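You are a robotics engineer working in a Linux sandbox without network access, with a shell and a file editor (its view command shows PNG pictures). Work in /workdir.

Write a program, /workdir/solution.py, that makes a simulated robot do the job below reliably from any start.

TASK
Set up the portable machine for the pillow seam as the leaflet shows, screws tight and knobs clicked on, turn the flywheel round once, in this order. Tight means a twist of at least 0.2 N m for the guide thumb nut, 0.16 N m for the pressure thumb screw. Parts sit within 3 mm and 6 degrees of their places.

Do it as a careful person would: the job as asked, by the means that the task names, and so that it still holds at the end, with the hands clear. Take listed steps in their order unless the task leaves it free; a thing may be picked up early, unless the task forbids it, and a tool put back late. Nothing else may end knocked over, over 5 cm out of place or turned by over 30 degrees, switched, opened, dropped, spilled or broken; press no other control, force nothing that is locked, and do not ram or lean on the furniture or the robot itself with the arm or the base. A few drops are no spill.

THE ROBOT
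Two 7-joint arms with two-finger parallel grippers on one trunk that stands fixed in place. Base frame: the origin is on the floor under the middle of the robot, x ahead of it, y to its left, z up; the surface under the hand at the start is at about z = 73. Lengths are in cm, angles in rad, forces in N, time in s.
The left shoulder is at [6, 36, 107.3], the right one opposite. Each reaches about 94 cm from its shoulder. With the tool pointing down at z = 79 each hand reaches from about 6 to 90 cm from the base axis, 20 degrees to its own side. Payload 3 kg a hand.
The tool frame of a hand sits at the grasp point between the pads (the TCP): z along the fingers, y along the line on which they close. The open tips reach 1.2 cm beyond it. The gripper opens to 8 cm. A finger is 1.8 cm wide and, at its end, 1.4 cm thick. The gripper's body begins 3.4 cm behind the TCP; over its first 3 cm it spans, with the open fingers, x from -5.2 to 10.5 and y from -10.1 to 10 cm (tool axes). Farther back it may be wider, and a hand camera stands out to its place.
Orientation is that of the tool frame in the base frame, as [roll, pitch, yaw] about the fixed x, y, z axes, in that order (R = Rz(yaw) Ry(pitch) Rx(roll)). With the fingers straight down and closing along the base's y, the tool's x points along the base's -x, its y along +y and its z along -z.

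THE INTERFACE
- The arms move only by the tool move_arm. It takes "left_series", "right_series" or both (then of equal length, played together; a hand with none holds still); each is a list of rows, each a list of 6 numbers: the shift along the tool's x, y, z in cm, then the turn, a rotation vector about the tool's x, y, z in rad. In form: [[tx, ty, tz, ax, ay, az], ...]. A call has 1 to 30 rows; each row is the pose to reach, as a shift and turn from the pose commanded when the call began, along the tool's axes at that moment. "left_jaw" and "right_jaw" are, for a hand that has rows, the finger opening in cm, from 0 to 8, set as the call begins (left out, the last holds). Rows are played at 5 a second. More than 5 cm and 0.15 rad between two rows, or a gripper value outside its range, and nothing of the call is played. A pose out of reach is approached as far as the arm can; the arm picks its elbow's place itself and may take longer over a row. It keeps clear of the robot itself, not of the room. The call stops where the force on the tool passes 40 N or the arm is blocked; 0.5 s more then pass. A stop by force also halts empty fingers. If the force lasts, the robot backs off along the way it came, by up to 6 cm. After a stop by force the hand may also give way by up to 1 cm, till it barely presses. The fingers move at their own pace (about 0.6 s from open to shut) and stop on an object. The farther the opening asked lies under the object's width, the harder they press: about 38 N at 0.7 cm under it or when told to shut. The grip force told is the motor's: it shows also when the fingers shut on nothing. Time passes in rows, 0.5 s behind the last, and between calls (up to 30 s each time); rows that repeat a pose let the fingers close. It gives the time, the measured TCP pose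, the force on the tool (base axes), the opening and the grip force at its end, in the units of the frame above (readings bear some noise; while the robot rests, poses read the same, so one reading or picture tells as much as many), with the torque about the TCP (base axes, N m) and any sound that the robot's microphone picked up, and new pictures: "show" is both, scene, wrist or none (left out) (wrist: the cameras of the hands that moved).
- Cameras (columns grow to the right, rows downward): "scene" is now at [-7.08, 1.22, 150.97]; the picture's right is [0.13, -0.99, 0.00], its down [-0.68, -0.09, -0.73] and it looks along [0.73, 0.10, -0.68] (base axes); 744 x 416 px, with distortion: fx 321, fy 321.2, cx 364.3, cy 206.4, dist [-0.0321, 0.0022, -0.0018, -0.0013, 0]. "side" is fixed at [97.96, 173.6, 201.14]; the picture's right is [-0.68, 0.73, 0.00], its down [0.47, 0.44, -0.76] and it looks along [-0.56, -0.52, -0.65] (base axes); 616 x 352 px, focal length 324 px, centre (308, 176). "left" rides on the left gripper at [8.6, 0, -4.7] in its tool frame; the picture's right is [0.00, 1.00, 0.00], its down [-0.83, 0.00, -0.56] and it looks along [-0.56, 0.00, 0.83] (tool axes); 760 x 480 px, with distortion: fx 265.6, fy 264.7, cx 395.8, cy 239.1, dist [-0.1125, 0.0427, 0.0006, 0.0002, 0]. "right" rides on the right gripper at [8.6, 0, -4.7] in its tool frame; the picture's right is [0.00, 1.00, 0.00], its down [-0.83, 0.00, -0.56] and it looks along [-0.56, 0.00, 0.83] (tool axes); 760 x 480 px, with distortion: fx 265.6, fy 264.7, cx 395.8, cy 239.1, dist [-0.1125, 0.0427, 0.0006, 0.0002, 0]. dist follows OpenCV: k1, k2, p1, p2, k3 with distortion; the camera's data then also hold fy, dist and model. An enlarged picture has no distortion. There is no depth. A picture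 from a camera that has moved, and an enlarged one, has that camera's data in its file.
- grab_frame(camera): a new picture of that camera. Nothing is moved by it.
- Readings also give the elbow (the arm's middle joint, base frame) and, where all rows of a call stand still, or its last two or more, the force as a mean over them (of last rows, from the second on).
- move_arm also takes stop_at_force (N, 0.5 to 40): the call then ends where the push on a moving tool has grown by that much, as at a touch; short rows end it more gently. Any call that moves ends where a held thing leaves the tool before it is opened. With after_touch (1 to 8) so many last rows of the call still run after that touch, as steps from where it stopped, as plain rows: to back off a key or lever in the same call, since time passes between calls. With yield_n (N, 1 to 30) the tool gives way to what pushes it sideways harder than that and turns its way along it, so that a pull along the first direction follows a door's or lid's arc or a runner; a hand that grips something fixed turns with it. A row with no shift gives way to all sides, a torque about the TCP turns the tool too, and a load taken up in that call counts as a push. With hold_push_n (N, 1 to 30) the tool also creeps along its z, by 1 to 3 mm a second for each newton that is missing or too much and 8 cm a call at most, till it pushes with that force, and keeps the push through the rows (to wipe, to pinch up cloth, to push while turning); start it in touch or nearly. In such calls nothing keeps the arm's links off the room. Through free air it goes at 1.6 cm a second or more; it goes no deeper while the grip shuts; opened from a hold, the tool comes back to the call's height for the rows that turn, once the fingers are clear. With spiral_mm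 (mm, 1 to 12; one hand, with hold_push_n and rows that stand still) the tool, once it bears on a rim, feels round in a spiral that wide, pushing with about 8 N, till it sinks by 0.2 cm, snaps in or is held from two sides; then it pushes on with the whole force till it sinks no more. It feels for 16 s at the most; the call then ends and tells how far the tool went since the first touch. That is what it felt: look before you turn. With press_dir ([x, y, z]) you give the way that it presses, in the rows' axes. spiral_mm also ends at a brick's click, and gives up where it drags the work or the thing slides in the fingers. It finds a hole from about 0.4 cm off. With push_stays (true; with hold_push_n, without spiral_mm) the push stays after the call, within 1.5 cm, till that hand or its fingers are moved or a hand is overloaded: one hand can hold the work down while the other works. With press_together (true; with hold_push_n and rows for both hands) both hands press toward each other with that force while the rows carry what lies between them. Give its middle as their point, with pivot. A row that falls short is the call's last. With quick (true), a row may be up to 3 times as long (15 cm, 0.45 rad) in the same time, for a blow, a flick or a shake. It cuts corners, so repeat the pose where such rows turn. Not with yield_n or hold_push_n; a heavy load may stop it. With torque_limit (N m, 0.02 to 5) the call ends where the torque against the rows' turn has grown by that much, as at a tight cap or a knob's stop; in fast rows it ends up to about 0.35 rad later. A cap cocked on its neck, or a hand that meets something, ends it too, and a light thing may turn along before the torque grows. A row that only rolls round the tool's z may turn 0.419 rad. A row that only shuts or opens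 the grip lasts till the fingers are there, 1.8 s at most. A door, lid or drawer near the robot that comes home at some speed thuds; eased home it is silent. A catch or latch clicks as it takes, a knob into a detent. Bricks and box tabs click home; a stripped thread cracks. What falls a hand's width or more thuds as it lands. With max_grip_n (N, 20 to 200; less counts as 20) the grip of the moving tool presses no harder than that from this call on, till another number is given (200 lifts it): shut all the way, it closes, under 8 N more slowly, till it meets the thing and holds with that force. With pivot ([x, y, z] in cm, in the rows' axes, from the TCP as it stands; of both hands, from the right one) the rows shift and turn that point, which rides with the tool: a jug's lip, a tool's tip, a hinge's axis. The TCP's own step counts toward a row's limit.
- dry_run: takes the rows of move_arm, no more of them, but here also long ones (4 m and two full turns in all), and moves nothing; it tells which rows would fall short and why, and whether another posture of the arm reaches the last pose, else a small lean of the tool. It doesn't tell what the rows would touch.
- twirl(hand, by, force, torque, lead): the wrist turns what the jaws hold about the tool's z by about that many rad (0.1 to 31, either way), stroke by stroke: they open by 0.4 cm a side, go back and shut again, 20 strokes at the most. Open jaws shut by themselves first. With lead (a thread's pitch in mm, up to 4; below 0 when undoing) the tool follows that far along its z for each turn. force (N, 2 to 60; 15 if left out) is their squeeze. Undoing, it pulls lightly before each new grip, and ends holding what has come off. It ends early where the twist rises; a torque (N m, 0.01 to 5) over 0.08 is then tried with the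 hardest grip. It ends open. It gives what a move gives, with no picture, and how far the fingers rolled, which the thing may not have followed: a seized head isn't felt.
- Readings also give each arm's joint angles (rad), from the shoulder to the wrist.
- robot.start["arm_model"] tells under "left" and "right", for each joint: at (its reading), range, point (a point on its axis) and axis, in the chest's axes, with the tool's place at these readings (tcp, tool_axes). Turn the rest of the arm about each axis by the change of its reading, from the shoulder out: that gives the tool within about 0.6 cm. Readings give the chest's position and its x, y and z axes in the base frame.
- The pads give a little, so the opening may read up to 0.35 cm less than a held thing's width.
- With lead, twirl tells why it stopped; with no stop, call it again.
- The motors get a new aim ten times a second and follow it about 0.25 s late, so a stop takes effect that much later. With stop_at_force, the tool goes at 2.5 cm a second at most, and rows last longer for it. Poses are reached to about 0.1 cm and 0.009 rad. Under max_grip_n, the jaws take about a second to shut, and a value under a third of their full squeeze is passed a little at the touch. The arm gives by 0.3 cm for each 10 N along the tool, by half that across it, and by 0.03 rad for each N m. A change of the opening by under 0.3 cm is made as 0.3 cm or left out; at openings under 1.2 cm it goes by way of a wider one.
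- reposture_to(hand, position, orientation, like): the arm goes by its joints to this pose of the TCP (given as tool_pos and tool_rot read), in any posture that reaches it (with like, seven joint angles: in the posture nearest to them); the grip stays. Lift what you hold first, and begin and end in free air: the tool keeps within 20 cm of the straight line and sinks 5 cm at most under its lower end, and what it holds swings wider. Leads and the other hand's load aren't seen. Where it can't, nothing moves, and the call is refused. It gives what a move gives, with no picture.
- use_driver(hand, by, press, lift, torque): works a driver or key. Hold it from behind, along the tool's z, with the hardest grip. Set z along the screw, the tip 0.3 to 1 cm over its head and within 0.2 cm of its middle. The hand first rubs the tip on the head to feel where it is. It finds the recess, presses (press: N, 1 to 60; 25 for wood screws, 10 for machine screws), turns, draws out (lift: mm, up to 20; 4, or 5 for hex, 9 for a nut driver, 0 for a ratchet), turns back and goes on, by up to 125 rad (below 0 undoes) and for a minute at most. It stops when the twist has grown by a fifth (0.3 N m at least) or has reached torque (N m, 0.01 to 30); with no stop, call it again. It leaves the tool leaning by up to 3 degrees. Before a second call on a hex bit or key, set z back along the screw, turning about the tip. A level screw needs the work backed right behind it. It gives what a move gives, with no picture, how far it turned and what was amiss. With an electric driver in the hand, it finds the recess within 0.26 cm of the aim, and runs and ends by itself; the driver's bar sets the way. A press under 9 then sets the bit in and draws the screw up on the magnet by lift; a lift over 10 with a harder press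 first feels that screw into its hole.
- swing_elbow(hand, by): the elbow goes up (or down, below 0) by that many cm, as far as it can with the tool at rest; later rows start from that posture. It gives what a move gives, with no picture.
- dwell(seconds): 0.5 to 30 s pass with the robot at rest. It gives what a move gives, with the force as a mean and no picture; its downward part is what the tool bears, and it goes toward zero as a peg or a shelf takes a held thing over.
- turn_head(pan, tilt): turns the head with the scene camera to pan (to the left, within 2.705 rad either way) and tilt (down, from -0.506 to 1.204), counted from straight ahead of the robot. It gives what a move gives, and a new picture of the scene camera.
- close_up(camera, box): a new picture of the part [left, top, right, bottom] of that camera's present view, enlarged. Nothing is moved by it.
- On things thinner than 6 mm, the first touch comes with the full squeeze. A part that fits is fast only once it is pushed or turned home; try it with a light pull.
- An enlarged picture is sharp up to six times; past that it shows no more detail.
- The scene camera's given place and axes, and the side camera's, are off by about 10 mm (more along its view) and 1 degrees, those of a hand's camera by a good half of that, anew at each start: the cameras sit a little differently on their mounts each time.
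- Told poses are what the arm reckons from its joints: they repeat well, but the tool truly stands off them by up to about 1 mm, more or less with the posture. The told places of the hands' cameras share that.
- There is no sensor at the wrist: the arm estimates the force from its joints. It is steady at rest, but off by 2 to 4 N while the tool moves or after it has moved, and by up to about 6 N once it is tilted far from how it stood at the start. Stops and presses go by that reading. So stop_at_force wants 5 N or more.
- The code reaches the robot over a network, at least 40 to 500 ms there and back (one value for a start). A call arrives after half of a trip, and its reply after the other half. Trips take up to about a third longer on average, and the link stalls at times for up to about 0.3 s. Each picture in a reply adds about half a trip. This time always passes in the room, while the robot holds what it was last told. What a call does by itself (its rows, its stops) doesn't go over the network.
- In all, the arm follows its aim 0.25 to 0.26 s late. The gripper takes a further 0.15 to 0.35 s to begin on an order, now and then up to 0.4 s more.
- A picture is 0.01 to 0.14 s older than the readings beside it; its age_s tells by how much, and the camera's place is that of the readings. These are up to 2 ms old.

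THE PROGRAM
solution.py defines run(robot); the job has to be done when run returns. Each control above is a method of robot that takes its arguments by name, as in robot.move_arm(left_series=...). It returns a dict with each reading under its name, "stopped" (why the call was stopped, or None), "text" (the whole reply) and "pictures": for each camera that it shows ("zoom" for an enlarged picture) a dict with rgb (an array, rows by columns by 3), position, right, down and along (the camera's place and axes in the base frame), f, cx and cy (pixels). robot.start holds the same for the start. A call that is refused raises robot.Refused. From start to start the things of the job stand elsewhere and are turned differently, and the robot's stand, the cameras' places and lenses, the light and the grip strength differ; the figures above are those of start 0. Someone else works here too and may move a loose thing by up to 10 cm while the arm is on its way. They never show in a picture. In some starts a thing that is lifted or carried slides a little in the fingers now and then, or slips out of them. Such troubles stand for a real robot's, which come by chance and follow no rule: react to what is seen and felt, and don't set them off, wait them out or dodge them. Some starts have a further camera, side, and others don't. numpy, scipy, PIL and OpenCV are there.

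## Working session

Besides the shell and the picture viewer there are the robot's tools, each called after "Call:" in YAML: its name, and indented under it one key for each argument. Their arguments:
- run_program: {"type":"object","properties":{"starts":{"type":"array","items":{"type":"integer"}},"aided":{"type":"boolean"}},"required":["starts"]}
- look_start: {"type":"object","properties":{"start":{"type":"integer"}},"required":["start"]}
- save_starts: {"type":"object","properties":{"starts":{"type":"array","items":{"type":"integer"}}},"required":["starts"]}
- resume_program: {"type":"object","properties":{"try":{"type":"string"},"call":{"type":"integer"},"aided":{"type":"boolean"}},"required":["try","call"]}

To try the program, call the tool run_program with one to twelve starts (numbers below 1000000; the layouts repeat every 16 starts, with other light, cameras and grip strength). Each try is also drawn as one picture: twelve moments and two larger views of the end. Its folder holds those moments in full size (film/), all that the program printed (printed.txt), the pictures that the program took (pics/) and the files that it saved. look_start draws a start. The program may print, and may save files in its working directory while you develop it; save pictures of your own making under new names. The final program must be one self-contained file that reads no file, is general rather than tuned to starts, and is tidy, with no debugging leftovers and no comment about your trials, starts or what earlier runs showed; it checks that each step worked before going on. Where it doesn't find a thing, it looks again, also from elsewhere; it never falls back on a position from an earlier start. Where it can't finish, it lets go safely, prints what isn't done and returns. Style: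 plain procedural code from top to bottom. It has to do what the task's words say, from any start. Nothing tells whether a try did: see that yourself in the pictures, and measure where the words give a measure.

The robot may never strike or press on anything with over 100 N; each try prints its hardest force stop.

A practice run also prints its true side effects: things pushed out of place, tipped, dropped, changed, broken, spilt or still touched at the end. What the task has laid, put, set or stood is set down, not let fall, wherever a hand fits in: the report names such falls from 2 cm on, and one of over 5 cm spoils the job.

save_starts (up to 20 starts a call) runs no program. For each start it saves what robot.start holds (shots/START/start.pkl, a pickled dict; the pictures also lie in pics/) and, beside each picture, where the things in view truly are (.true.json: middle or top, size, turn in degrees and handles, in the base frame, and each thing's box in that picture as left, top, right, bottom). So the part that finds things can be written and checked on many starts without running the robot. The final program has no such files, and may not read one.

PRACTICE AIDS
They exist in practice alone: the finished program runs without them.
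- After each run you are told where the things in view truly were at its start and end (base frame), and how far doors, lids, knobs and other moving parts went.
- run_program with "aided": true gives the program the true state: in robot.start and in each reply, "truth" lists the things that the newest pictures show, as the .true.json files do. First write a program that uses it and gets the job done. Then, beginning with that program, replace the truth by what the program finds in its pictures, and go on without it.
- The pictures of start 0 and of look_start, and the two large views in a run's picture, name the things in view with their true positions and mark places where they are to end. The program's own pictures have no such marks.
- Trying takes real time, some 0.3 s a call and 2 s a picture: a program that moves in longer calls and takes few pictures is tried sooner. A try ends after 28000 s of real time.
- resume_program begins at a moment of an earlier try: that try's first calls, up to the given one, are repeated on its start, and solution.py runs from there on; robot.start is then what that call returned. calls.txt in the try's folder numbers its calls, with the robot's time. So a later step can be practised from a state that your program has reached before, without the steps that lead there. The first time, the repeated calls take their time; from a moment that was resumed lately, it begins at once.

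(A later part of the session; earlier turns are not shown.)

```bash
cd /workdir; cat > summ.py <<'E'
import json,pickle,glob,numpy as np
for s in range(16):
    th={}
    for f in glob.glob(f'shots/{s}/pics/*.true.json'):
        for t in json.load(open(f))['things']: th[t['name']]=t
    d=pickle.load(open(f'shots/{s}/start.pkl','rb'))
    print('START',s,'L',d['left_tool_pos'],d['left_tool_rot'],'R',d['right_tool_pos'],d['right_tool_rot'],d.get('chest position'),d.get('head pan, tilt'))
    for n,t in th.items():
        print('   %-22s'%n,t['centre'],t['size'],t['yaw'],t['tilt'],t['foot_top_z'],{k:v for k,v in t.items() if k not in('name','centre','size','yaw','tilt','foot_top_z','box')})
d=pickle.load(open(f'shots/0/start.pkl','rb'))
for k,v in d.items():
    if k!='pictures': print(k,':',v)
for k,v in d['pictures'].items(): print(k,{a:(b.shape if a=='rgb' else b) for a,b in v.items()})
E
python3 summ.py
```

```text
START 0 L [44.09, 38.42, 105.53] [-3.141, -0.002, -3.14] R [60.79, -5.2, 111.45] [3.141, 0.0, -3.141] [-0.0, -0.01, 107.28] [0.131, 0.749]
   portable machine       [62.8, 28.0, 84.2] [35.8, 14.0, 22.4] 1.0 0 [73.0, 95.4] {}
   bobbin case            [51.8, 43.0, 74.4] [3.4, 3.4, 1.4] -90.0 0 [73.7, 75.0] {}
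   wound bobbin           [56.5, 50.5, 74.3] [2.0, 2.0, 1.2] 9.0 0 [73.7, 74.8] {}
   throat plate           [61.3, 43.5, 74.7] [5.6, 10.6, 0.5] -90.0 0 [74.5, 75.0] {}
   bobbin cover           [51.8, 54.7, 74.5] [3.9, 3.9, 1.6] -90.0 0 [73.7, 75.3] {}
   half-inch edge guide   [72.6, 44.0, 74.3] [6.3, 7.2, 1.2] -90.0 0 [73.7, 74.9] {}
   bed extension          [69.2, 54.0, 75.6] [4.3, 14.0, 3.8] -90.0 0 [73.7, 77.5] {}
   spool felt             [66.8, -13.5, 74.7] [3.2, 3.0, 0.4] -90.0 0 [74.5, 74.9] {}
   top spool              [53.0, -24.0, 75.9] [2.6, 2.5, 4.4] 144.0 0 [73.7, 78.1] {}
   spare bobbin           [55.4, -19.2, 74.3] [2.0, 2.0, 1.2] -5.0 0 [73.7, 74.8] {}
   guide thumb nut        [46.4, 42.5, 74.0] [2.6, 2.6, 1.4] 92.0 27 [72.7, 75.3] {}
   pressure thumb screw   [83.4, -21.5, 73.8] [2.6, 2.6, 1.7] 113.0 0 [73.0, 74.7] {}
   tension knob           [65.7, -2.1, 73.8] [3.2, 3.2, 1.6] 170.0 0 [73.0, 74.6] {}
   width knob             [75.5, -16.6, 74.5] [3.2, 3.2, 1.6] -126.0 0 [73.7, 75.3] {}
   spool holder pin       [63.4, -22.5, 74.5] [2.4, 2.4, 6.9] -148.0 99 [72.5, 76.4] {}
   spool cap              [52.3, -14.9, 74.3] [3.0, 3.0, 1.3] 59.0 0 [73.7, 75.0] {}
START 1 L [64.04, 17.63, 109.73] [3.14, -0.002, -3.14] R [63.77, -28.73, 110.1] [3.141, 0.0, 3.142] [-0.02, 0.0, 107.29] [0.007, 0.803]
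   portable machine       [70.9, -2.7, 84.2] [35.8, 14.0, 22.4] 179.0 0 [73.0, 95.4] {}
   bobbin case            [56.8, 23.0, 74.4] [3.4, 3.4, 1.4] -90.0 0 [73.7, 75.0] {}
   wound bobbin           [74.7, 27.8, 74.3] [2.0, 2.0, 1.2] 35.0 0 [73.7, 74.8] {}
   throat plate           [66.3, 23.5, 74.7] [5.6, 10.6, 0.5] -90.0 0 [74.5, 75.0] {}
   bobbin cover           [56.8, 34.7, 74.5] [3.9, 3.9, 1.6] -90.0 0 [73.7, 75.3] {}
   half-inch edge guide   [87.8, 19.9, 73.6] [6.3, 7.2, 1.2] -162.0 0 [73.0, 74.2] {}
   bed extension          [74.2, 34.0, 75.6] [4.3, 14.0, 3.8] -90.0 0 [73.7, 77.5] {}
   spool felt             [71.8, -33.5, 74.7] [3.2, 3.0, 0.4] -90.0 0 [74.5, 74.9] {}
   top spool              [74.4, -39.8, 75.9] [2.6, 2.5, 4.4] 3.0 0 [73.7, 78.1] {}
   spare bobbin           [75.4, -47.4, 73.6] [2.0, 2.0, 1.2] 73.0 0 [73.0, 74.1] {}
   guide thumb nut        [63.6, 33.2, 74.4] [2.6, 2.6, 1.4] 37.0 0 [73.7, 75.1] {}
   pressure thumb screw   [87.5, -36.3, 73.8] [2.6, 2.6, 1.7] -93.0 0 [73.0, 74.7] {}
   tension knob           [69.4, -23.5, 73.8] [3.2, 3.2, 1.6] -76.0 0 [73.0, 74.6] {}
   width knob             [85.5, -24.8, 73.8] [3.2, 3.2, 1.6] -168.0 0 [73.0, 74.6] {}
   spool holder pin       [68.5, -43.7, 74.7] [2.4, 2.4, 6.9] -135.0 94 [73.3, 76.2] {}
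   spool cap              [57.3, -36.0, 74.3] [3.0, 3.0, 1.3] -82.0 0 [73.7, 75.0] {}
START 2 L [61.01, 28.53, 107.64] [-3.142, 0.0, -3.138] R [65.69, -18.83, 112.07] [-3.141, 0.0, -3.14] [-0.02, 0.01, 107.28] [-0.072, 0.812]
   portable machine       [67.0, -1.2, 84.2] [35.8, 14.0, 22.4] 96.0 0 [73.0, 95.4] {}
   bobbin case            [46.8, 28.0, 74.4] [3.4, 3.4, 1.4] -90.0 0 [73.7, 75.0] {}
   wound bobbin           [44.4, 32.2, 74.3] [2.0, 2.0, 1.2] -10.0 0 [73.7, 74.8] {}
   throat plate           [56.3, 28.5, 74.7] [5.6, 10.6, 0.5] -90.0 0 [74.5, 75.0] {}
   bobbin cover           [46.8, 39.7, 74.5] [3.9, 3.9, 1.6] -90.0 0 [73.7, 75.3] {}
   half-inch edge guide   [67.6, 29.0, 74.3] [6.3, 7.2, 1.2] -90.0 0 [73.7, 74.9] {}
   bed extension          [64.2, 39.0, 75.6] [4.3, 14.0, 3.8] -90.0 0 [73.7, 77.5] {}
   spool felt             [61.8, -28.5, 74.7] [3.2, 3.0, 0.4] -90.0 0 [74.5, 74.9] {}
   top spool              [51.7, -36.2, 75.9] [2.6, 2.5, 4.4] -171.0 0 [73.7, 78.1] {}
   spare bobbin           [45.9, -39.5, 74.3] [2.0, 2.0, 1.2] 141.0 0 [73.7, 74.8] {}
   guide thumb nut        [59.8, 34.1, 74.4] [2.6, 2.6, 1.4] 82.0 0 [73.7, 75.1] {}
   pressure thumb screw   [71.1, -30.2, 74.5] [2.6, 2.6, 1.7] 145.0 0 [73.7, 75.4] {}
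   tension knob           [50.4, -31.6, 74.5] [3.2, 3.2, 1.6] 86.0 0 [73.7, 75.3] {}
   width knob             [75.7, -36.6, 73.8] [3.2, 3.2, 1.6] 102.0 0 [73.0, 74.6] {}
   spool holder pin       [56.3, -37.6, 74.5] [2.4, 2.4, 6.9] 176.0 99 [72.8, 76.2] {}
   spool cap              [42.7, -18.0, 73.6] [3.0, 3.0, 1.3] -31.0 0 [73.0, 74.3] {}
START 3 L [45.23, 38.84, 107.94] [3.141, 0.002, 3.142] R [48.47, -1.56, 111.58] [3.141, 0.0, -3.141] [0.0, 0.01, 107.3] [0.162, 0.761]
   portable machine       [64.1, 16.4, 84.2] [35.8, 14.0, 22.4] 116.0 0 [73.0, 95.4] {}
   bobbin case            [46.3, 40.8, 74.4] [3.4, 3.4, 1.4] 94.0 0 [73.7, 75.0] {}
   wound bobbin           [44.4, 50.0, 74.3] [2.0, 2.0, 1.2] 50.0 0 [73.7, 74.8] {}
   throat plate           [56.3, 43.5, 74.7] [5.6, 10.6, 0.5] -90.0 0 [74.5, 75.0] {}
   bobbin cover           [46.8, 54.7, 74.5] [3.9, 3.9, 1.6] -90.0 0 [73.7, 75.3] {}
   half-inch edge guide   [67.6, 44.0, 74.3] [6.3, 7.2, 1.2] -90.0 0 [73.7, 74.9] {}
   bed extension          [63.7, 52.7, 75.6] [4.3, 14.0, 3.8] 93.0 0 [73.7, 77.5] {}
   spool felt             [61.8, -13.5, 74.7] [3.2, 3.0, 0.4] -90.0 0 [74.5, 74.9] {}
   top spool              [57.4, -20.8, 75.9] [2.6, 2.5, 4.4] -124.0 0 [73.7, 78.1] {}
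   spare bobbin           [62.2, -17.9, 74.3] [2.0, 2.0, 1.2] 179.0 0 [73.7, 74.8] {}
   guide thumb nut        [52.5, 53.5, 74.4] [2.6, 2.6, 1.4] -90.0 0 [73.7, 75.1] {}
   pressure thumb screw   [76.8, -14.7, 73.8] [2.6, 2.6, 1.7] -150.0 0 [73.0, 74.7] {}
   tension knob           [48.6, -15.8, 74.5] [3.2, 3.2, 1.6] -132.0 0 [73.7, 75.3] {}
   width knob             [67.2, -18.8, 74.5] [3.2, 3.2, 1.6] 78.0 0 [73.7, 75.3] {}
   spool holder pin       [61.8, -21.5, 77.1] [2.4, 2.4, 6.9] -90.0 0 [73.7, 80.6] {}
   spool cap              [54.5, -14.9, 74.3] [3.0, 3.0, 1.3] -102.0 0 [73.7, 75.0] {}
START 4 L [55.69, 40.82, 114.84] [3.142, 0.0, 3.138] R [54.93, -10.4, 113.28] [3.142, 0.0, -3.141] [0.01, 0.0, 107.31] [0.11, 0.763]
   portable machine       [65.3, 13.9, 84.2] [35.8, 14.0, 22.4] 44.0 0 [73.0, 95.4] {}
   bobbin case            [51.8, 38.0, 74.4] [3.4, 3.4, 1.4] -90.0 0 [73.7, 75.0] {}
   wound bobbin           [52.8, 43.2, 74.3] [2.0, 2.0, 1.2] 88.0 0 [73.7, 74.8] {}
   throat plate           [61.3, 38.5, 74.7] [5.6, 10.6, 0.5] -90.0 0 [74.5, 75.0] {}
   bobbin cover           [51.8, 49.7, 74.5] [3.9, 3.9, 1.6] -90.0 0 [73.7, 75.3] {}
   half-inch edge guide   [72.6, 39.0, 74.3] [6.3, 7.2, 1.2] -90.0 0 [73.7, 74.9] {}
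   bed extension          [69.2, 49.0, 75.6] [4.3, 14.0, 3.8] -90.0 0 [73.7, 77.5] {}
   spool felt             [66.8, -18.5, 74.7] [3.2, 3.0, 0.4] -90.0 0 [74.5, 74.9] {}
   top spool              [59.6, -24.2, 75.9] [2.6, 2.5, 4.4] 138.0 0 [73.7, 78.1] {}
   spare bobbin           [49.1, -27.1, 74.3] [2.0, 2.0, 1.2] -165.0 0 [73.7, 74.8] {}
   guide thumb nut        [57.2, 46.9, 74.4] [2.6, 2.6, 1.4] 113.0 0 [73.7, 75.1] {}
   pressure thumb screw   [80.9, -8.7, 73.8] [2.6, 2.6, 1.7] -27.0 0 [73.0, 74.7] {}
   tension knob           [53.2, -21.8, 74.5] [3.2, 3.2, 1.6] -146.0 0 [73.7, 75.3] {}
   width knob             [81.4, -26.4, 73.8] [3.2, 3.2, 1.6] -113.0 0 [73.0, 74.6] {}
   spool holder pin       [66.6, -22.9, 74.5] [2.4, 2.4, 6.9] 117.0 99 [72.8, 76.2] {}
   spool cap              [59.1, -16.4, 74.3] [3.0, 3.0, 1.3] 105.0 0 [73.7, 75.0] {}
START 5 L [57.98, 23.47, 112.04] [-3.141, -0.002, -3.14] R [52.45, -19.44, 112.52] [3.142, 0.0, -3.141] [0.01, 0.0, 107.3] [0.035, 0.723]
   portable machine       [73.2, 8.2, 84.2] [35.8, 14.0, 22.4] -88.0 0 [73.0, 95.4] {}
   bobbin case            [55.4, 35.7, 74.4] [3.4, 3.4, 1.4] -136.0 0 [73.7, 75.0] {}
   wound bobbin           [65.1, 38.6, 74.3] [2.0, 2.0, 1.2] 174.0 0 [73.7, 74.8] {}
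   throat plate           [66.3, 33.5, 74.7] [5.6, 10.6, 0.5] -90.0 0 [74.5, 75.0] {}
   bobbin cover           [54.8, 44.8, 74.5] [3.9, 3.9, 1.6] -173.0 1 [73.7, 75.3] {}
   half-inch edge guide   [78.2, 34.4, 74.3] [6.3, 7.2, 1.2] -150.0 0 [73.7, 74.9] {}
   bed extension          [74.2, 44.0, 75.6] [4.3, 14.0, 3.8] -90.0 0 [73.7, 77.5] {}
   spool felt             [71.8, -23.5, 74.7] [3.2, 3.0, 0.4] -90.0 0 [74.5, 74.9] {}
   top spool              [61.1, -32.9, 75.9] [2.6, 2.5, 4.4] 126.0 0 [73.7, 78.1] {}
   spare bobbin           [55.0, -34.2, 74.3] [2.0, 2.0, 1.2] -105.0 0 [73.7, 74.8] {}
   guide thumb nut        [62.5, 43.5, 74.4] [2.6, 2.6, 1.4] -90.0 0 [73.7, 75.1] {}
   pressure thumb screw   [85.0, -19.9, 73.8] [2.6, 2.6, 1.7] 141.0 0 [73.0, 74.7] {}
   tension knob           [70.4, -14.5, 73.8] [3.2, 3.2, 1.6] 140.0 0 [73.0, 74.6] {}
   width knob             [85.1, -33.2, 73.8] [3.2, 3.2, 1.6] -107.0 0 [73.0, 74.6] {}
   spool holder pin       [75.6, -30.4, 74.5] [2.4, 2.4, 6.9] -65.0 99 [72.8, 76.2] {}
   spool cap              [57.6, -11.9, 73.6] [3.0, 3.0, 1.3] 128.0 0 [73.0, 74.3] {}
START 6 L [55.54, 26.12, 106.98] [-3.142, 0.0, -3.141] R [53.38, -20.68, 110.54] [-3.141, 0.0, -3.142] [0.0, 0.01, 107.28] [-0.093, 0.796]
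   portable machine       [69.2, 0.6, 84.2] [35.8, 14.0, 22.4] 53.0 0 [73.0, 95.4] {}
   bobbin case            [56.8, 28.0, 74.4] [3.4, 3.4, 1.4] -90.0 0 [73.7, 75.0] {}
   wound bobbin           [56.8, 34.0, 74.3] [2.0, 2.0, 1.2] -90.0 0 [73.7, 74.8] {}
   throat plate           [66.3, 28.5, 74.7] [5.6, 10.6, 0.5] -90.0 0 [74.5, 75.0] {}
   bobbin cover           [56.8, 39.7, 74.5] [3.9, 3.9, 1.6] -90.0 0 [73.7, 75.3] {}
   half-inch edge guide   [77.9, 28.2, 74.3] [6.3, 7.2, 1.2] 132.0 0 [73.7, 74.9] {}
   bed extension          [74.2, 39.0, 75.6] [4.3, 14.0, 3.8] -90.0 0 [73.7, 77.5] {}
   spool felt             [71.8, -28.5, 74.7] [3.2, 3.0, 0.4] -90.0 0 [74.5, 74.9] {}
   top spool              [65.4, -34.9, 75.9] [2.6, 2.5, 4.4] 163.0 0 [73.7, 78.1] {}
   spare bobbin           [52.4, -42.2, 73.6] [2.0, 2.0, 1.2] 116.0 0 [73.0, 74.1] {}
   guide thumb nut        [62.5, 36.9, 74.4] [2.6, 2.6, 1.4] 22.0 0 [73.7, 75.1] {}
   pressure thumb screw   [76.8, -33.5, 74.5] [2.6, 2.6, 1.7] -18.0 0 [73.7, 75.4] {}
   tension knob           [56.8, -28.5, 74.5] [3.2, 3.2, 1.6] -90.0 0 [73.7, 75.3] {}
   width knob             [86.1, -26.5, 73.8] [3.2, 3.2, 1.6] -16.0 0 [73.0, 74.6] {}
   spool holder pin       [57.6, -40.0, 74.6] [2.4, 2.4, 6.9] -109.0 82 [73.0, 76.3] {}
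   spool cap              [66.3, -28.3, 74.3] [3.0, 3.0, 1.3] -21.0 0 [73.7, 75.0] {}
START 7 L [48.43, 30.14, 114.7] [3.141, 0.0, 3.142] R [66.25, -17.5, 104.79] [3.142, 0.0, -3.14] [0.0, -0.01, 107.31] [0.168, 0.792]
   portable machine       [59.5, 9.0, 84.2] [35.8, 14.0, 22.4] -167.0 0 [73.0, 95.4] {}
   bobbin case            [46.8, 38.0, 74.4] [3.4, 3.4, 1.4] -90.0 0 [73.7, 75.0] {}
   wound bobbin           [46.8, 44.0, 74.3] [2.0, 2.0, 1.2] -90.0 0 [73.7, 74.8] {}
   throat plate           [56.3, 38.5, 74.7] [5.6, 10.6, 0.5] -90.0 0 [74.5, 75.0] {}
   bobbin cover           [46.8, 49.7, 74.5] [3.9, 3.9, 1.6] -90.0 0 [73.7, 75.3] {}
   half-inch edge guide   [67.6, 39.0, 74.3] [6.3, 7.2, 1.2] -90.0 0 [73.7, 74.9] {}
   bed extension          [64.2, 49.0, 75.6] [4.3, 14.0, 3.8] -90.0 0 [73.7, 77.5] {}
   spool felt             [61.8, -18.5, 74.7] [3.2, 3.0, 0.4] -90.0 0 [74.5, 74.9] {}
   top spool              [59.2, -26.6, 75.9] [2.6, 2.5, 4.4] 89.0 0 [73.7, 78.1] {}
   spare bobbin           [58.5, -33.0, 73.6] [2.0, 2.0, 1.2] -94.0 0 [73.0, 74.1] {}
   guide thumb nut        [53.2, 45.3, 74.4] [2.6, 2.6, 1.4] -54.0 0 [73.7, 75.1] {}
   pressure thumb screw   [76.2, -26.8, 73.8] [2.6, 2.6, 1.7] -140.0 0 [73.0, 74.7] {}
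   tension knob           [58.0, -8.0, 73.8] [3.2, 3.2, 1.6] 0.0 0 [73.0, 74.6] {}
   width knob             [71.1, -20.5, 74.5] [3.2, 3.2, 1.6] 149.0 0 [73.7, 75.3] {}
   spool holder pin       [63.8, -26.3, 74.5] [2.4, 2.4, 6.9] 144.0 99 [72.8, 76.2] {}
   spool cap              [47.8, -19.7, 74.3] [3.0, 3.0, 1.3] -61.0 0 [73.7, 75.0] {}
START 8 L [52.37, 13.8, 111.02] [-3.141, 0.0, -3.141] R [47.25, -32.59, 106.13] [3.141, 0.002, -3.14] [0.0, -0.01, 107.3] [0.091, 0.81]
   portable machine       [69.7, 0.1, 84.2] [35.8, 14.0, 22.4] -126.0 0 [73.0, 95.4] {}
   bobbin case            [56.8, 28.0, 74.4] [3.4, 3.4, 1.4] -90.0 0 [73.7, 75.0] {}
   wound bobbin           [56.8, 34.0, 74.3] [2.0, 2.0, 1.2] -90.0 0 [73.7, 74.8] {}
   throat plate           [66.3, 28.5, 74.7] [5.6, 10.6, 0.5] -90.0 0 [74.5, 75.0] {}
   bobbin cover           [56.8, 39.7, 74.5] [3.9, 3.9, 1.6] -90.0 0 [73.7, 75.3] {}
   half-inch edge guide   [77.6, 29.0, 74.3] [6.3, 7.2, 1.2] -90.0 0 [73.7, 74.9] {}
   bed extension          [74.2, 39.0, 75.6] [4.3, 14.0, 3.8] -90.0 0 [73.7, 77.5] {}
   spool felt             [71.8, -28.5, 74.7] [3.2, 3.0, 0.4] -90.0 0 [74.5, 74.9] {}
   top spool              [58.9, -34.8, 75.9] [2.6, 2.5, 4.4] 42.0 0 [73.7, 78.1] {}
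   spare bobbin           [58.7, -42.7, 73.6] [2.0, 2.0, 1.2] -107.0 0 [73.0, 74.1] {}
   guide thumb nut        [62.5, 38.5, 74.4] [2.6, 2.6, 1.4] -90.0 0 [73.7, 75.1] {}
   pressure thumb screw   [79.2, -36.5, 74.5] [2.6, 2.6, 1.7] -90.0 0 [73.7, 75.4] {}
   tension knob           [70.1, -22.3, 73.8] [3.2, 3.2, 1.6] 99.0 0 [73.0, 74.6] {}
   width knob             [86.0, -29.1, 73.8] [3.2, 3.2, 1.6] 111.0 0 [73.0, 74.6] {}
   spool holder pin       [75.3, -33.8, 74.5] [2.4, 2.4, 6.9] 49.0 99 [72.8, 76.2] {}
   spool cap              [63.8, -29.7, 74.3] [3.0, 3.0, 1.3] -160.0 0 [73.7, 75.0] {}
START 9 L [51.67, 23.36, 111.55] [3.142, 0.0, -3.14] R [58.58, -12.85, 107.64] [3.141, 0.0, -3.141] [0.01, -0.0, 107.31] [0.127, 0.766]
   portable machine       [77.0, 11.1, 84.2] [35.8, 14.0, 22.4] 171.0 0 [73.0, 95.4] {}
   bobbin case            [60.9, 32.9, 74.4] [3.4, 3.4, 1.4] -89.0 0 [73.7, 75.0] {}
   wound bobbin           [62.0, 39.1, 74.3] [2.0, 2.0, 1.2] 85.0 0 [73.7, 74.8] {}
   throat plate           [70.4, 33.6, 74.7] [5.6, 10.6, 0.5] -89.0 0 [74.5, 75.0] {}
   bobbin cover           [60.6, 44.5, 74.5] [3.9, 3.9, 1.6] -89.0 0 [73.7, 75.3] {}
   half-inch edge guide   [81.7, 34.3, 74.3] [6.3, 7.2, 1.2] -89.0 0 [73.7, 74.9] {}
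   bed extension          [78.0, 44.3, 75.6] [4.3, 14.0, 3.8] -89.0 0 [73.7, 77.5] {}
   spool felt             [76.8, -23.5, 74.7] [3.2, 3.0, 0.4] -90.0 0 [74.5, 74.9] {}
   top spool              [69.2, -31.5, 75.9] [2.6, 2.5, 4.4] -90.0 0 [73.7, 78.1] {}
   spare bobbin           [61.8, -31.5, 74.3] [2.0, 2.0, 1.2] -90.0 0 [73.7, 74.8] {}
   guide thumb nut        [66.3, 43.5, 74.4] [2.6, 2.6, 1.4] -89.0 0 [73.7, 75.1] {}
   pressure thumb screw   [83.6, -26.4, 74.5] [2.6, 2.6, 1.7] -165.0 0 [73.7, 75.4] {}
   tension knob           [58.7, -13.1, 73.8] [3.2, 3.2, 1.6] -95.0 0 [73.0, 74.6] {}
   width knob             [90.7, -18.8, 73.8] [3.2, 3.2, 1.6] -50.0 0 [73.0, 74.6] {}
   spool holder pin       [74.9, -28.9, 74.5] [2.4, 2.4, 6.9] 9.0 99 [72.8, 76.2] {}
   spool cap              [75.5, -15.0, 73.6] [3.0, 3.0, 1.3] -92.0 0 [73.0, 74.3] {}
START 10 L [50.88, 25.29, 104.61] [3.142, 0.0, -3.14] R [50.08, -16.91, 107.7] [-3.141, 0.0, -3.138] [-0.0, -0.01, 107.3] [0.087, 0.799]
   portable machine       [59.0, 1.4, 84.2] [35.8, 14.0, 22.4] -8.0 0 [73.0, 95.4] {}
   bobbin case            [46.8, 28.0, 74.4] [3.4, 3.4, 1.4] -90.0 0 [73.7, 75.0] {}
   wound bobbin           [50.1, 34.5, 74.3] [2.0, 2.0, 1.2] -108.0 0 [73.7, 74.8] {}
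   throat plate           [56.3, 28.5, 74.7] [5.6, 10.6, 0.5] -90.0 0 [74.5, 75.0] {}
   bobbin cover           [46.8, 39.7, 74.5] [3.9, 3.9, 1.6] -90.0 0 [73.7, 75.3] {}
   half-inch edge guide   [81.6, 20.0, 73.6] [6.3, 7.2, 1.2] -67.0 0 [73.0, 74.2] {}
   bed extension          [64.2, 39.0, 75.6] [4.3, 14.0, 3.8] -90.0 0 [73.7, 77.5] {}
   spool felt             [63.3, -29.2, 74.7] [3.2, 3.0, 0.4] -91.0 0 [74.5, 74.9] {}
   top spool              [53.1, -38.6, 75.9] [2.6, 2.5, 4.4] 126.0 0 [73.7, 78.1] {}
   spare bobbin           [48.2, -37.0, 74.3] [2.0, 2.0, 1.2] -91.0 0 [73.7, 74.8] {}
   guide thumb nut        [52.5, 38.5, 74.4] [2.6, 2.6, 1.4] -90.0 0 [73.7, 75.1] {}
   pressure thumb screw   [76.6, -37.9, 73.8] [2.6, 2.6, 1.7] 163.0 0 [73.0, 74.7] {}
   tension knob           [47.9, -21.6, 73.8] [3.2, 3.2, 1.6] -9.0 0 [73.0, 74.6] {}
   width knob             [74.3, -20.3, 73.8] [3.2, 3.2, 1.6] -58.0 0 [73.0, 74.6] {}
   spool holder pin       [62.3, -38.6, 74.5] [2.4, 2.4, 6.9] -82.0 99 [72.5, 76.4] {}
   spool cap              [48.6, -16.0, 73.6] [3.0, 3.0, 1.3] 37.0 0 [73.0, 74.3] {}
START 11 L [62.47, 20.02, 105.87] [3.141, 0.0, 3.141] R [50.86, -24.34, 107.02] [3.141, 0.0, -3.14] [0.01, -0.01, 107.3] [0.176, 0.805]
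   portable machine       [67.6, 7.0, 84.2] [35.8, 14.0, 22.4] -86.0 0 [73.0, 95.4] {}
   bobbin case            [52.7, 34.6, 74.4] [3.4, 3.4, 1.4] 8.0 0 [73.7, 75.0] {}
   wound bobbin           [46.5, 27.7, 73.6] [2.0, 2.0, 1.2] -107.0 0 [73.0, 74.1] {}
   throat plate           [61.3, 33.5, 74.7] [5.6, 10.6, 0.5] -90.0 0 [74.5, 75.0] {}
   bobbin cover           [51.8, 44.7, 74.5] [3.9, 3.9, 1.6] -90.0 0 [73.7, 75.3] {}
   half-inch edge guide   [72.6, 34.0, 74.3] [6.3, 7.2, 1.2] -90.0 0 [73.7, 74.9] {}
   bed extension          [70.2, 42.8, 75.6] [4.3, 14.0, 3.8] -87.0 0 [73.7, 77.5] {}
   spool felt             [66.8, -23.5, 74.7] [3.2, 3.0, 0.4] -90.0 0 [74.5, 74.9] {}
   top spool              [56.0, -30.2, 75.9] [2.6, 2.5, 4.4] 179.0 0 [73.7, 78.1] {}
   spare bobbin           [64.8, -32.9, 74.3] [2.0, 2.0, 1.2] 6.0 0 [73.7, 74.8] {}
   guide thumb nut        [52.6, 39.5, 74.4] [2.6, 2.6, 1.4] 92.0 0 [73.7, 75.1] {}
   pressure thumb screw   [71.1, -29.5, 74.5] [2.6, 2.6, 1.7] -125.0 0 [73.7, 75.4] {}
   tension knob           [55.1, -12.5, 73.8] [3.2, 3.2, 1.6] 167.0 0 [73.0, 74.6] {}
   width knob             [82.6, -24.3, 73.8] [3.2, 3.2, 1.6] 21.0 0 [73.0, 74.6] {}
   spool holder pin       [72.7, -34.5, 74.5] [2.4, 2.4, 6.9] -174.0 99 [72.8, 76.2] {}
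   spool cap              [51.7, -23.6, 74.3] [3.0, 3.0, 1.3] -54.0 0 [73.7, 75.0] {}
START 12 L [50.92, 38.33, 115.33] [-3.142, -0.002, -3.142] R [53.45, -9.68, 107.29] [-3.142, 0.0, -3.141] [-0.01, 0.01, 107.29] [0.175, 0.761]
   portable machine       [64.7, 17.9, 84.2] [35.8, 14.0, 22.4] 147.0 0 [73.0, 95.4] {}
   bobbin case            [51.3, 43.1, 74.4] [3.4, 3.4, 1.4] -89.0 0 [73.7, 75.0] {}
   wound bobbin           [62.5, 49.2, 74.3] [2.0, 2.0, 1.2] 32.0 0 [73.7, 74.8] {}
   throat plate           [60.8, 43.8, 74.7] [5.6, 10.6, 0.5] -89.0 0 [74.5, 75.0] {}
   bobbin cover           [51.0, 54.8, 74.5] [3.9, 3.9, 1.6] -89.0 0 [73.7, 75.3] {}
   half-inch edge guide   [72.1, 44.5, 74.3] [6.3, 7.2, 1.2] -89.0 0 [73.7, 74.9] {}
   bed extension          [68.4, 54.5, 75.6] [4.3, 14.0, 3.8] -89.0 0 [73.7, 77.5] {}
   spool felt             [66.8, -13.5, 74.7] [3.2, 3.0, 0.4] -90.0 0 [74.5, 74.9] {}
   top spool              [57.6, -19.0, 75.9] [2.6, 2.5, 4.4] 28.0 0 [73.7, 78.1] {}
   spare bobbin           [69.2, -22.4, 74.3] [2.0, 2.0, 1.2] -7.0 0 [73.7, 74.8] {}
   guide thumb nut        [56.8, 53.7, 74.4] [2.6, 2.6, 1.4] -89.0 0 [73.7, 75.1] {}
   pressure thumb screw   [74.2, -21.5, 74.5] [2.6, 2.6, 1.7] -90.0 0 [73.7, 75.4] {}
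   tension knob           [52.0, -16.6, 74.5] [3.2, 3.2, 1.6] 139.0 0 [73.7, 75.3] {}
   width knob             [79.8, -5.9, 73.8] [3.2, 3.2, 1.6] 112.0 0 [73.0, 74.6] {}
   spool holder pin       [62.9, -19.0, 74.5] [2.4, 2.4, 6.9] 3.0 99 [72.8, 76.2] {}
   spool cap              [47.1, -4.3, 73.6] [3.0, 3.0, 1.3] -118.0 0 [73.0, 74.3] {}
START 13 L [64.86, 20.39, 105.07] [3.141, 0.0, 3.142] R [59.29, -31.75, 114.09] [3.141, 0.0, 3.141] [0.0, -0.0, 107.3] [-0.019, 0.829]
   portable machine       [53.3, -4.9, 84.2] [35.8, 14.0, 22.4] 128.0 0 [73.0, 95.4] {}
   bobbin case            [41.9, 21.2, 74.4] [3.4, 3.4, 1.4] -105.0 0 [73.7, 75.0] {}
   wound bobbin           [46.8, 16.1, 73.6] [2.0, 2.0, 1.2] -7.0 0 [73.0, 74.1] {}
   throat plate           [51.3, 23.5, 74.7] [5.6, 10.6, 0.5] -90.0 0 [74.5, 75.0] {}
   bobbin cover           [48.6, 30.3, 74.5] [3.9, 3.9, 1.6] -100.0 0 [73.7, 75.3] {}
   half-inch edge guide   [65.3, 24.9, 74.3] [6.3, 7.2, 1.2] -46.0 0 [73.7, 74.9] {}
   bed extension          [59.2, 34.0, 75.6] [4.3, 14.0, 3.8] -90.0 0 [73.7, 77.5] {}
   spool felt             [56.8, -33.5, 74.7] [3.2, 3.0, 0.4] -90.0 0 [74.5, 74.9] {}
   top spool              [50.3, -44.2, 75.9] [2.6, 2.5, 4.4] 86.0 0 [73.7, 78.1] {}
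   spare bobbin           [36.1, -40.0, 73.6] [2.0, 2.0, 1.2] -92.0 0 [73.0, 74.1] {}
   guide thumb nut        [42.1, 29.5, 74.4] [2.6, 2.6, 1.4] 128.0 0 [73.7, 75.1] {}
   pressure thumb screw   [71.5, -30.7, 73.8] [2.6, 2.6, 1.7] -146.0 0 [73.0, 74.7] {}
   tension knob           [41.8, -33.5, 74.5] [3.2, 3.2, 1.6] -90.0 0 [73.7, 75.3] {}
   width knob             [64.8, -31.6, 74.5] [3.2, 3.2, 1.6] -10.0 0 [73.7, 75.3] {}
   spool holder pin       [41.8, -41.8, 74.5] [2.4, 2.4, 6.9] 104.0 99 [72.5, 76.5] {}
   spool cap              [51.8, -34.8, 74.3] [3.0, 3.0, 1.3] -13.0 0 [73.7, 75.0] {}
START 14 L [45.06, 36.58, 109.43] [3.142, 0.0, -3.14] R [55.2, -9.52, 108.13] [3.142, 0.0, 3.142] [-0.01, 0.01, 107.31] [0.281, 0.834]
   portable machine       [59.6, 15.6, 84.2] [35.8, 14.0, 22.4] -7.0 0 [73.0, 95.4] {}
   bobbin case            [46.9, 41.2, 74.4] [3.4, 3.4, 1.4] -83.0 0 [73.7, 75.0] {}
   wound bobbin           [55.9, 48.1, 74.3] [2.0, 2.0, 1.2] -178.0 0 [73.7, 74.8] {}
   throat plate           [56.2, 42.8, 74.7] [5.6, 10.6, 0.5] -83.0 0 [74.5, 75.0] {}
   bobbin cover           [45.1, 46.4, 74.5] [3.9, 3.9, 1.6] 85.0 0 [73.7, 75.3] {}
   half-inch edge guide   [78.0, 36.4, 73.6] [6.3, 7.2, 1.2] -149.0 0 [73.0, 74.2] {}
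   bed extension          [62.9, 54.1, 75.6] [4.3, 14.0, 3.8] -83.0 0 [73.7, 77.5] {}
   spool felt             [61.8, -13.5, 74.7] [3.2, 3.0, 0.4] -90.0 0 [74.5, 74.9] {}
   top spool              [45.1, -20.0, 75.9] [2.6, 2.5, 4.4] 157.0 0 [73.7, 78.1] {}
   spare bobbin           [49.6, -19.7, 74.3] [2.0, 2.0, 1.2] -62.0 0 [73.7, 74.8] {}
   guide thumb nut        [51.3, 52.3, 74.4] [2.6, 2.6, 1.4] -83.0 0 [73.7, 75.1] {}
   pressure thumb screw   [69.2, -21.5, 74.5] [2.6, 2.6, 1.7] -90.0 0 [73.7, 75.4] {}
   tension knob           [58.3, -5.2, 73.8] [3.2, 3.2, 1.6] 90.0 0 [73.0, 74.6] {}
   width knob             [75.4, -9.8, 73.8] [3.2, 3.2, 1.6] 161.0 0 [73.0, 74.6] {}
   spool holder pin       [64.2, -18.0, 74.5] [2.4, 2.4, 6.9] -2.0 99 [72.8, 76.2] {}
   spool cap              [43.5, -2.0, 73.6] [3.0, 3.0, 1.3] -164.0 0 [73.0, 74.3] {}
START 15 L [63.05, 29.94, 108.26] [-3.139, 0.003, 3.142] R [52.22, -11.52, 110.3] [3.141, 0.0, -3.14] [0.0, 0.02, 107.31] [0.185, 0.77]
   portable machine       [63.2, 7.5, 84.2] [35.8, 14.0, 22.4] 0.0 0 [73.0, 95.4] {}
   bobbin case            [51.8, 38.0, 74.4] [3.4, 3.4, 1.4] -90.0 0 [73.7, 75.0] {}
   wound bobbin           [60.5, 30.9, 73.6] [2.0, 2.0, 1.2] -72.0 0 [73.0, 74.1] {}
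   throat plate           [61.3, 38.5, 74.7] [5.6, 10.6, 0.5] -90.0 0 [74.5, 75.0] {}
   bobbin cover           [51.8, 49.7, 74.5] [3.9, 3.9, 1.6] -90.0 0 [73.7, 75.3] {}
   half-inch edge guide   [72.6, 39.0, 74.3] [6.3, 7.2, 1.2] -90.0 0 [73.7, 74.9] {}
   bed extension          [69.2, 49.0, 75.6] [4.3, 14.0, 3.8] -90.0 0 [73.7, 77.5] {}
   spool felt             [66.8, -18.5, 74.7] [3.2, 3.0, 0.4] -90.0 0 [74.5, 74.9] {}
   top spool              [60.9, -26.0, 75.9] [2.6, 2.5, 4.4] -168.0 0 [73.7, 78.1] {}
   spare bobbin           [49.3, -27.0, 74.3] [2.0, 2.0, 1.2] 169.0 0 [73.7, 74.8] {}
   guide thumb nut        [57.5, 48.5, 74.4] [2.6, 2.6, 1.4] -90.0 0 [73.7, 75.1] {}
   pressure thumb screw   [72.0, -23.4, 74.5] [2.6, 2.6, 1.7] 42.0 0 [73.7, 75.4] {}
   tension knob           [58.6, -8.1, 73.8] [3.2, 3.2, 1.6] 74.0 0 [73.0, 74.6] {}
   width knob             [80.4, -16.2, 73.8] [3.2, 3.2, 1.6] -101.0 0 [73.0, 74.6] {}
   spool holder pin       [74.0, -26.5, 74.5] [2.4, 2.4, 6.9] 74.0 99 [72.4, 76.6] {}
   spool cap              [51.7, -20.1, 74.3] [3.0, 3.0, 1.3] 81.0 0 [73.7, 75.0] {}
stopped : None
text : time: 0.0
left_tool_pos: [44.09, 38.42, 105.53]
left_tool_rot: [-3.141, -0.002, -3.14]
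left_ft_force: [0.0, 0.0, 0.0]
left_ft_torque: [0.0, 0.0, 0.0]
left_grip_width: 8.0
left_gripper_force: 0.0
left_joint angles: [-0.099, -0.494, 0.035, 2.608, 0.019, 1.03, -0.079]
left_elbow: [-1.71, 35.0, 139.01]
right_tool_pos: [60.79, -5.2, 111.45]
right_tool_rot: [3.141, 0.0, -3.141]
right_ft_force: [0.0, 0.0, 0.0]
right_ft_torque: [0.0, 0.0, 0.0]
right_grip_width: 8.0
right_gripper_force: 0.0
right_joint angles: [0.438, 0.222, 0.082, 1.669, -0.019, 1.253, 0.524]
right_elbow: [19.29, -29.01, 136.28]
chest position: [-0.0, -0.01, 107.28]
chest axes: [[1.0, 0.0004, 0.0], [-0.0004, 1.0, 0.0], [0.0, 0.0, 1.0]]
head pan, tilt: [0.131, 0.749]
time : 0.0
left_tool_pos : [44.09, 38.42, 105.53]
left_tool_rot : [-3.141, -0.002, -3.14]
left_ft_force : [0.0, 0.0, 0.0]
left_ft_torque : [0.0, 0.0, 0.0]
left_grip_width : 8.0
left_gripper_force : 0.0
left_joint angles : [-0.099, -0.494, 0.035, 2.608, 0.019, 1.03, -0.079]
left_elbow : [-1.71, 35.0, 139.01]
right_tool_pos : [60.79, -5.2, 111.45]
right_tool_rot : [3.141, 0.0, -3.141]
right_ft_force : [0.0, 0.0, 0.0]
right_ft_torque : [0.0, 0.0, 0.0]
right_grip_width : 8.0
right_gripper_force : 0.0
right_joint angles : [0.438, 0.222, 0.082, 1.669, -0.019, 1.253, 0.524]
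right_elbow : [19.29, -29.01, 136.28]
chest position : [-0.0, -0.01, 107.28]
chest axes : [[1.0, 0.0004, 0.0], [-0.0004, 1.0, 0.0], [0.0, 0.0, 1.0]]
head pan, tilt : [0.131, 0.749]
arm_model : {'left': {'at': [-0.09896, -0.49445, 0.03421, 2.60822, 0.01902, 1.02922, -0.07767], 'range': [[-2.86234, 2.86234], [-1.72788, 1.72788], [-2.86234, 2.86234], [0.10472, 3.03687], [-2.86234, 2.86234], [-0.57596, 3.12414], [-3.64774, 2.07694]], 'point': [[6.0, 36.0, 0.0], [6.0, 36.0, 0.0], [-8.92, 34.52, 27.81], [-1.67, 34.95, 31.73], [35.36, 37.72, 18.95], [35.36, 37.72, 18.95], [44.12, 38.41, 8.23]], 'axis': [[0.0, 0.0, -1.0], [-0.0989, 0.9951, 0.0], [0.4722, 0.0469, -0.8802], [-0.0689, 0.9975, 0.0162], [-0.8535, -0.0673, 0.5168], [-0.0787, 0.9969, -0.0001], [0.0015, 0.0002, 1.0]], 'slides': [False, False, False, False, False, False, False], 'tcp': [44.1, 38.41, -1.77], 'tool_axes': [[-1.0, -0.0011, 0.0015], [-0.0011, 1.0, -0.0002], [-0.0015, -0.0002, -1.0]]}, 'right': {'at': [0.43825, 0.22166, 0.08168, 1.66801, -0.01902, 1.25245, 0.52412], 'range': [[-2.86234, 2.86234], [-1.72788, 1.72788], [-2.86234, 2.86234], [0.10472, 3.03687], [-2.86234, 2.86234], [-0.57596, 3.12414], [-3.64774, 2.07694]], 'point': [[6.0, -36.0, 0.0], [6.0, -36.0, 0.0], [12.29, -33.05, 30.83], [19.27, -29.04, 29.02], [53.16, -9.64, 24.84], [53.16, -9.64, 24.84], [60.79, -5.24, 14.15]], 'axis': [[0.0, 0.0, 1.0], [-0.4243, 0.9055, 0.0], [0.1991, 0.0933, 0.9755], [-0.495, 0.8687, 0.0179], [0.8225, 0.4751, -0.3127], [-0.5002, 0.8659, -0.0001], [0.0003, 0.0001, -1.0]], 'slides': [False, False, False, False, False, False, False], 'tcp': [60.79, -5.23, 4.15], 'tool_axes': [[-1.0, 0.0003, -0.0003], [0.0003, 1.0, 0.0001], [0.0003, 0.0001, -1.0]]}}
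scene {'position': array([ -7.08,   1.22, 150.97]), 'right': array([ 0.1302, -0.9915,  0.    ]), 'down': array([-0.6751, -0.0887, -0.7324]), 'along': array([ 0.7262,  0.0954, -0.6809]), 'f': 321.0, 'cx': 364.3, 'cy': 206.4, 'fy': 321.2, 'dist': array([-0.0321,  0.0022, -0.0018, -0.0013,  0.    ]), 'model': 'radial', 'age_s': 0.123, 'rgb': (416, 744, 3)}
right {'position': array([ 52.13,  -5.27, 116.2 ]), 'right': array([-3.e-04,  1.e+00,  8.e-04]), 'down': array([ 8.258e-01, -1.000e-04,  5.639e-01]), 'along': array([ 0.5639,  0.0009, -0.8258]), 'f': 265.6, 'cx': 395.8, 'cy': 239.1, 'fy': 264.7, 'dist': array([-0.1125,  0.0427,  0.0006,  0.0002,  0.    ]), 'model': 'radial', 'age_s': 0.108, 'rgb': (480, 760, 3)}
left {'position': array([ 35.6 ,  38.46, 110.3 ]), 'right': array([-2.2e-03,  1.0e+00,  3.0e-04]), 'down': array([0.8271, 0.0016, 0.5622]), 'along': array([ 0.5622,  0.0014, -0.8271]), 'f': 265.6, 'cx': 395.8, 'cy': 239.1, 'fy': 264.7, 'dist': array([-0.1125,  0.0427,  0.0006,  0.0002,  0.    ]), 'model': 'radial', 'age_s': 0.124, 'rgb': (480, 760, 3)}
side {'position': array([ 97.96, 173.6 , 201.14]), 'right': array([-0.6821,  0.7312,  0.    ]), 'down': array([ 0.4739,  0.4421, -0.7615]), 'along': array([-0.5569, -0.5195, -0.6481]), 'f': 323.8, 'cx': 308.0, 'cy': 176.0, 'age_s': 0.129, 'rgb': (352, 616, 3)}
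```

```bash
cd /workdir; cat > solution.py <<'E'
import numpy as np
def run(robot):
    r=robot.close_up(camera='right',box=[235,262,480,440])
    print(r['text'])
    r=robot.move_arm(right_series=[[-5*i/1.5,-5*i/1.5,0,0,0,0] for i in range(1,8)],show='both')
    print(r['text'])
    print({k:v for k,v in r.items() if k not in('pictures','text')})
    r=robot.close_up(camera='scene',box=[385,100,515,195])
    print({k:(v.shape if k=='rgb' else v) for k,v in r['pictures']['zoom'].items()})
    r=robot.close_up(camera='scene',box=[260,140,370,285])
    r=robot.close_up(camera='left',box=[250,140,540,330])
    print({k:(v.shape if k=='rgb' else v) for k,v in r['pictures']['zoom'].items()})
E
```

```text
(no output)
```

Call:
run_program:
  starts: [0]
  aided: true

```text
start 0: the program ran to its end; ended at 6 s after 5 calls; force stops 0; side effects: none; picture: runs/002_start0/film.png
truly, at the start (base frame, cm): portable machine middle [62.8, 28.0, 84.2], turned 1.0 degrees; bobbin case middle [51.8, 43.0, 74.4], turned -90.0 degrees; wound bobbin middle [56.5, 50.5, 74.3], turned 9.0 degrees; throat plate middle [61.3, 43.5, 74.7], turned -90.0 degrees; bobbin cover middle [51.8, 54.7, 74.5], turned -90.0 degrees; half-inch edge guide middle [72.6, 44.0, 74.3], turned -90.0 degrees; bed extension middle [69.2, 54.0, 75.6], turned -90.0 degrees; spool felt middle [66.8, -13.5, 74.7], turned -90.0 degrees; top spool middle [53.0, -24.0, 75.9], turned 144.0 degrees; spare bobbin middle [55.4, -19.2, 74.3], turned -5.0 degrees; guide thumb nut middle [46.4, 42.5, 74.0], turned 92.0 degrees; pressure thumb screw middle [83.4, -21.5, 73.8], turned 113.0 degrees; tension knob middle [65.7, -2.1, 73.8], turned 170.0 degrees; width knob middle [75.5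, -16.6, 74.5], turned -126.0 degrees; spool holder pin middle [63.4, -22.5, 74.5], turned -148.0 degrees; spool cap middle [52.3, -14.9, 74.3], turned 59.0 degrees
truly, at the end (base frame, cm): portable machine middle [62.8, 28.0, 84.2], turned 1.0 degrees; bobbin case middle [51.8, 43.0, 74.4], turned -90.0 degrees; wound bobbin middle [56.5, 50.5, 74.3], turned 9.0 degrees; throat plate middle [61.3, 43.5, 74.7], turned -90.0 degrees; bobbin cover middle [51.8, 54.7, 74.5], turned -90.0 degrees; half-inch edge guide middle [72.6, 44.0, 74.3], turned -90.0 degrees; bed extension middle [69.2, 54.0, 75.6], turned -90.0 degrees; spool felt middle [66.8, -13.5, 74.7], turned -90.0 degrees; top spool middle [53.0, -24.0, 75.9], turned 144.0 degrees; spare bobbin middle [55.4, -19.2, 74.3], turned -5.0 degrees; guide thumb nut middle [46.4, 42.5, 74.0], turned 92.0 degrees; pressure thumb screw middle [83.4, -21.5, 73.8], turned 113.0 degrees; tension knob middle [65.7, -2.1, 73.8], turned 170.0 degrees; width knob middle [75.5, -16.6, 74.5], turned -126.0 degrees; spool holder pin middle [63.4, -22.5, 74.5], turned -148.0 degrees; spool cap middle [52.3, -14.9, 74.3], turned 59.0 degrees
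.0, 74.4], 'size': [3.4, 3.4, 1.4], 'yaw': -90.0, 'tilt': 0, 'foot_top_z': [73.7, 75.0]}, {'name': 'wound bobbin', 'centre': [56.5, 50.5, 74.3], 'size': [2.0, 2.0, 1.2], 'yaw': 9.0, 'tilt': 0, 'foot_top_z': [73.7, 74.8]}, {'name': 'throat plate', 'centre': [61.3, 43.5, 74.7], 'size': [5.6, 10.6, 0.5], 'yaw': -90.0, 'tilt': 0, 'foot_top_z': [74.5, 75.0]}, {'name': 'bobbin cover', 'centre': [51.8, 54.7, 74.5], 'size': [3.9, 3.9, 1.6], 'yaw': -90.0, 'tilt': 0, 'foot_top_z': [73.7, 75.3]}, {'name': 'half-inch edge guide', 'centre': [72.6, 44.0, 74.3], 'size': [6.3, 7.2, 1.2], 'yaw': -90.0, 'tilt': 0, 'foot_top_z': [73.7, 74.9]}, {'name': 'bed extension', 'centre': [69.2, 54.0, 75.6], 'size': [4.3, 14.0, 3.8], 'yaw': -90.0, 'tilt': 0, 'foot_top_z': [73.7, 77.5]}, {'name': 'spool felt', 'centre': [66.8, -13.5, 74.7], 'size': [3.2, 3.0, 0.4], 'yaw': -90.0, 'tilt': 0, 'foot_top_z': [74.5, 74.9]}, {'name': 'top spool', 'centre': [53.0, -24.0, 75.9], 'size': [2.6, 2.5, 4.4], 'yaw': 144.0, 'tilt': 0, 'foot_top_z': [73.7, 78.1]}, {'name': 'spare bobbin', 'centre': [55.4, -19.2, 74.3], 'size': [2.0, 2.0, 1.2], 'yaw': -5.0, 'tilt': 0, 'foot_top_z': [73.7, 74.8]}, {'name': 'guide thumb nut', 'centre': [46.4, 42.5, 74.0], 'size': [2.6, 2.6, 1.4], 'yaw': 92.0, 'tilt': 27, 'foot_top_z': [72.7, 75.3]}, {'name': 'pressure thumb screw', 'centre': [83.4, -21.5, 73.8], 'size': [2.6, 2.6, 1.7], 'yaw': 113.0, 'tilt': 0, 'foot_top_z': [73.0, 74.7]}, {'name': 'tension knob', 'centre': [65.7, -2.1, 73.8], 'size': [3.2, 3.2, 1.6], 'yaw': 170.0, 'tilt': 0, 'foot_top_z': [73.0, 74.6]}, {'name': 'width knob', 'centre': [75.5, -16.6, 74.5], 'size': [3.2, 3.2, 1.6], 'yaw': -126.0, 'tilt': 0, 'foot_top_z': [73.7, 75.3]}, {'name': 'spool holder pin', 'centre': [63.4, -22.5, 74.5], 'size': [2.4, 2.4, 6.9],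 'yaw': -148.0, 'tilt': 99, 'foot_top_z': [72.5, 76.4]}, {'name': 'spool cap', 'centre': [52.3, -14.9, 74.3], 'size': [3.0, 3.0, 1.3], 'yaw': 59.0, 'tilt': 0, 'foot_top_z': [73.7, 75.0]}]}
{'position': array([ -7.08,   1.22, 150.97]), 'right': array([ 0.1298, -0.9915,  0.    ]), 'down': array([-0.6751, -0.0884, -0.7324]), 'along': array([ 0.7262,  0.0951, -0.6808]), 'f': 1395.3, 'cx': -4.5, 'cy': 466.0, 'age_s': 0.13, 'rgb': (417, 744, 3)}
{'position': array([ 35.62,  38.44, 110.3 ]), 'right': array([-2.2e-03,  1.0e+00,  3.0e-04]), 'down': array([0.8271, 0.0017, 0.5622]), 'along': array([ 0.5622,  0.0014, -0.8271]), 'f': 638.0, 'cx': 382.1, 'cy': 250.3, 'age_s': 0.106, 'rgb': (479, 760, 3)}
```

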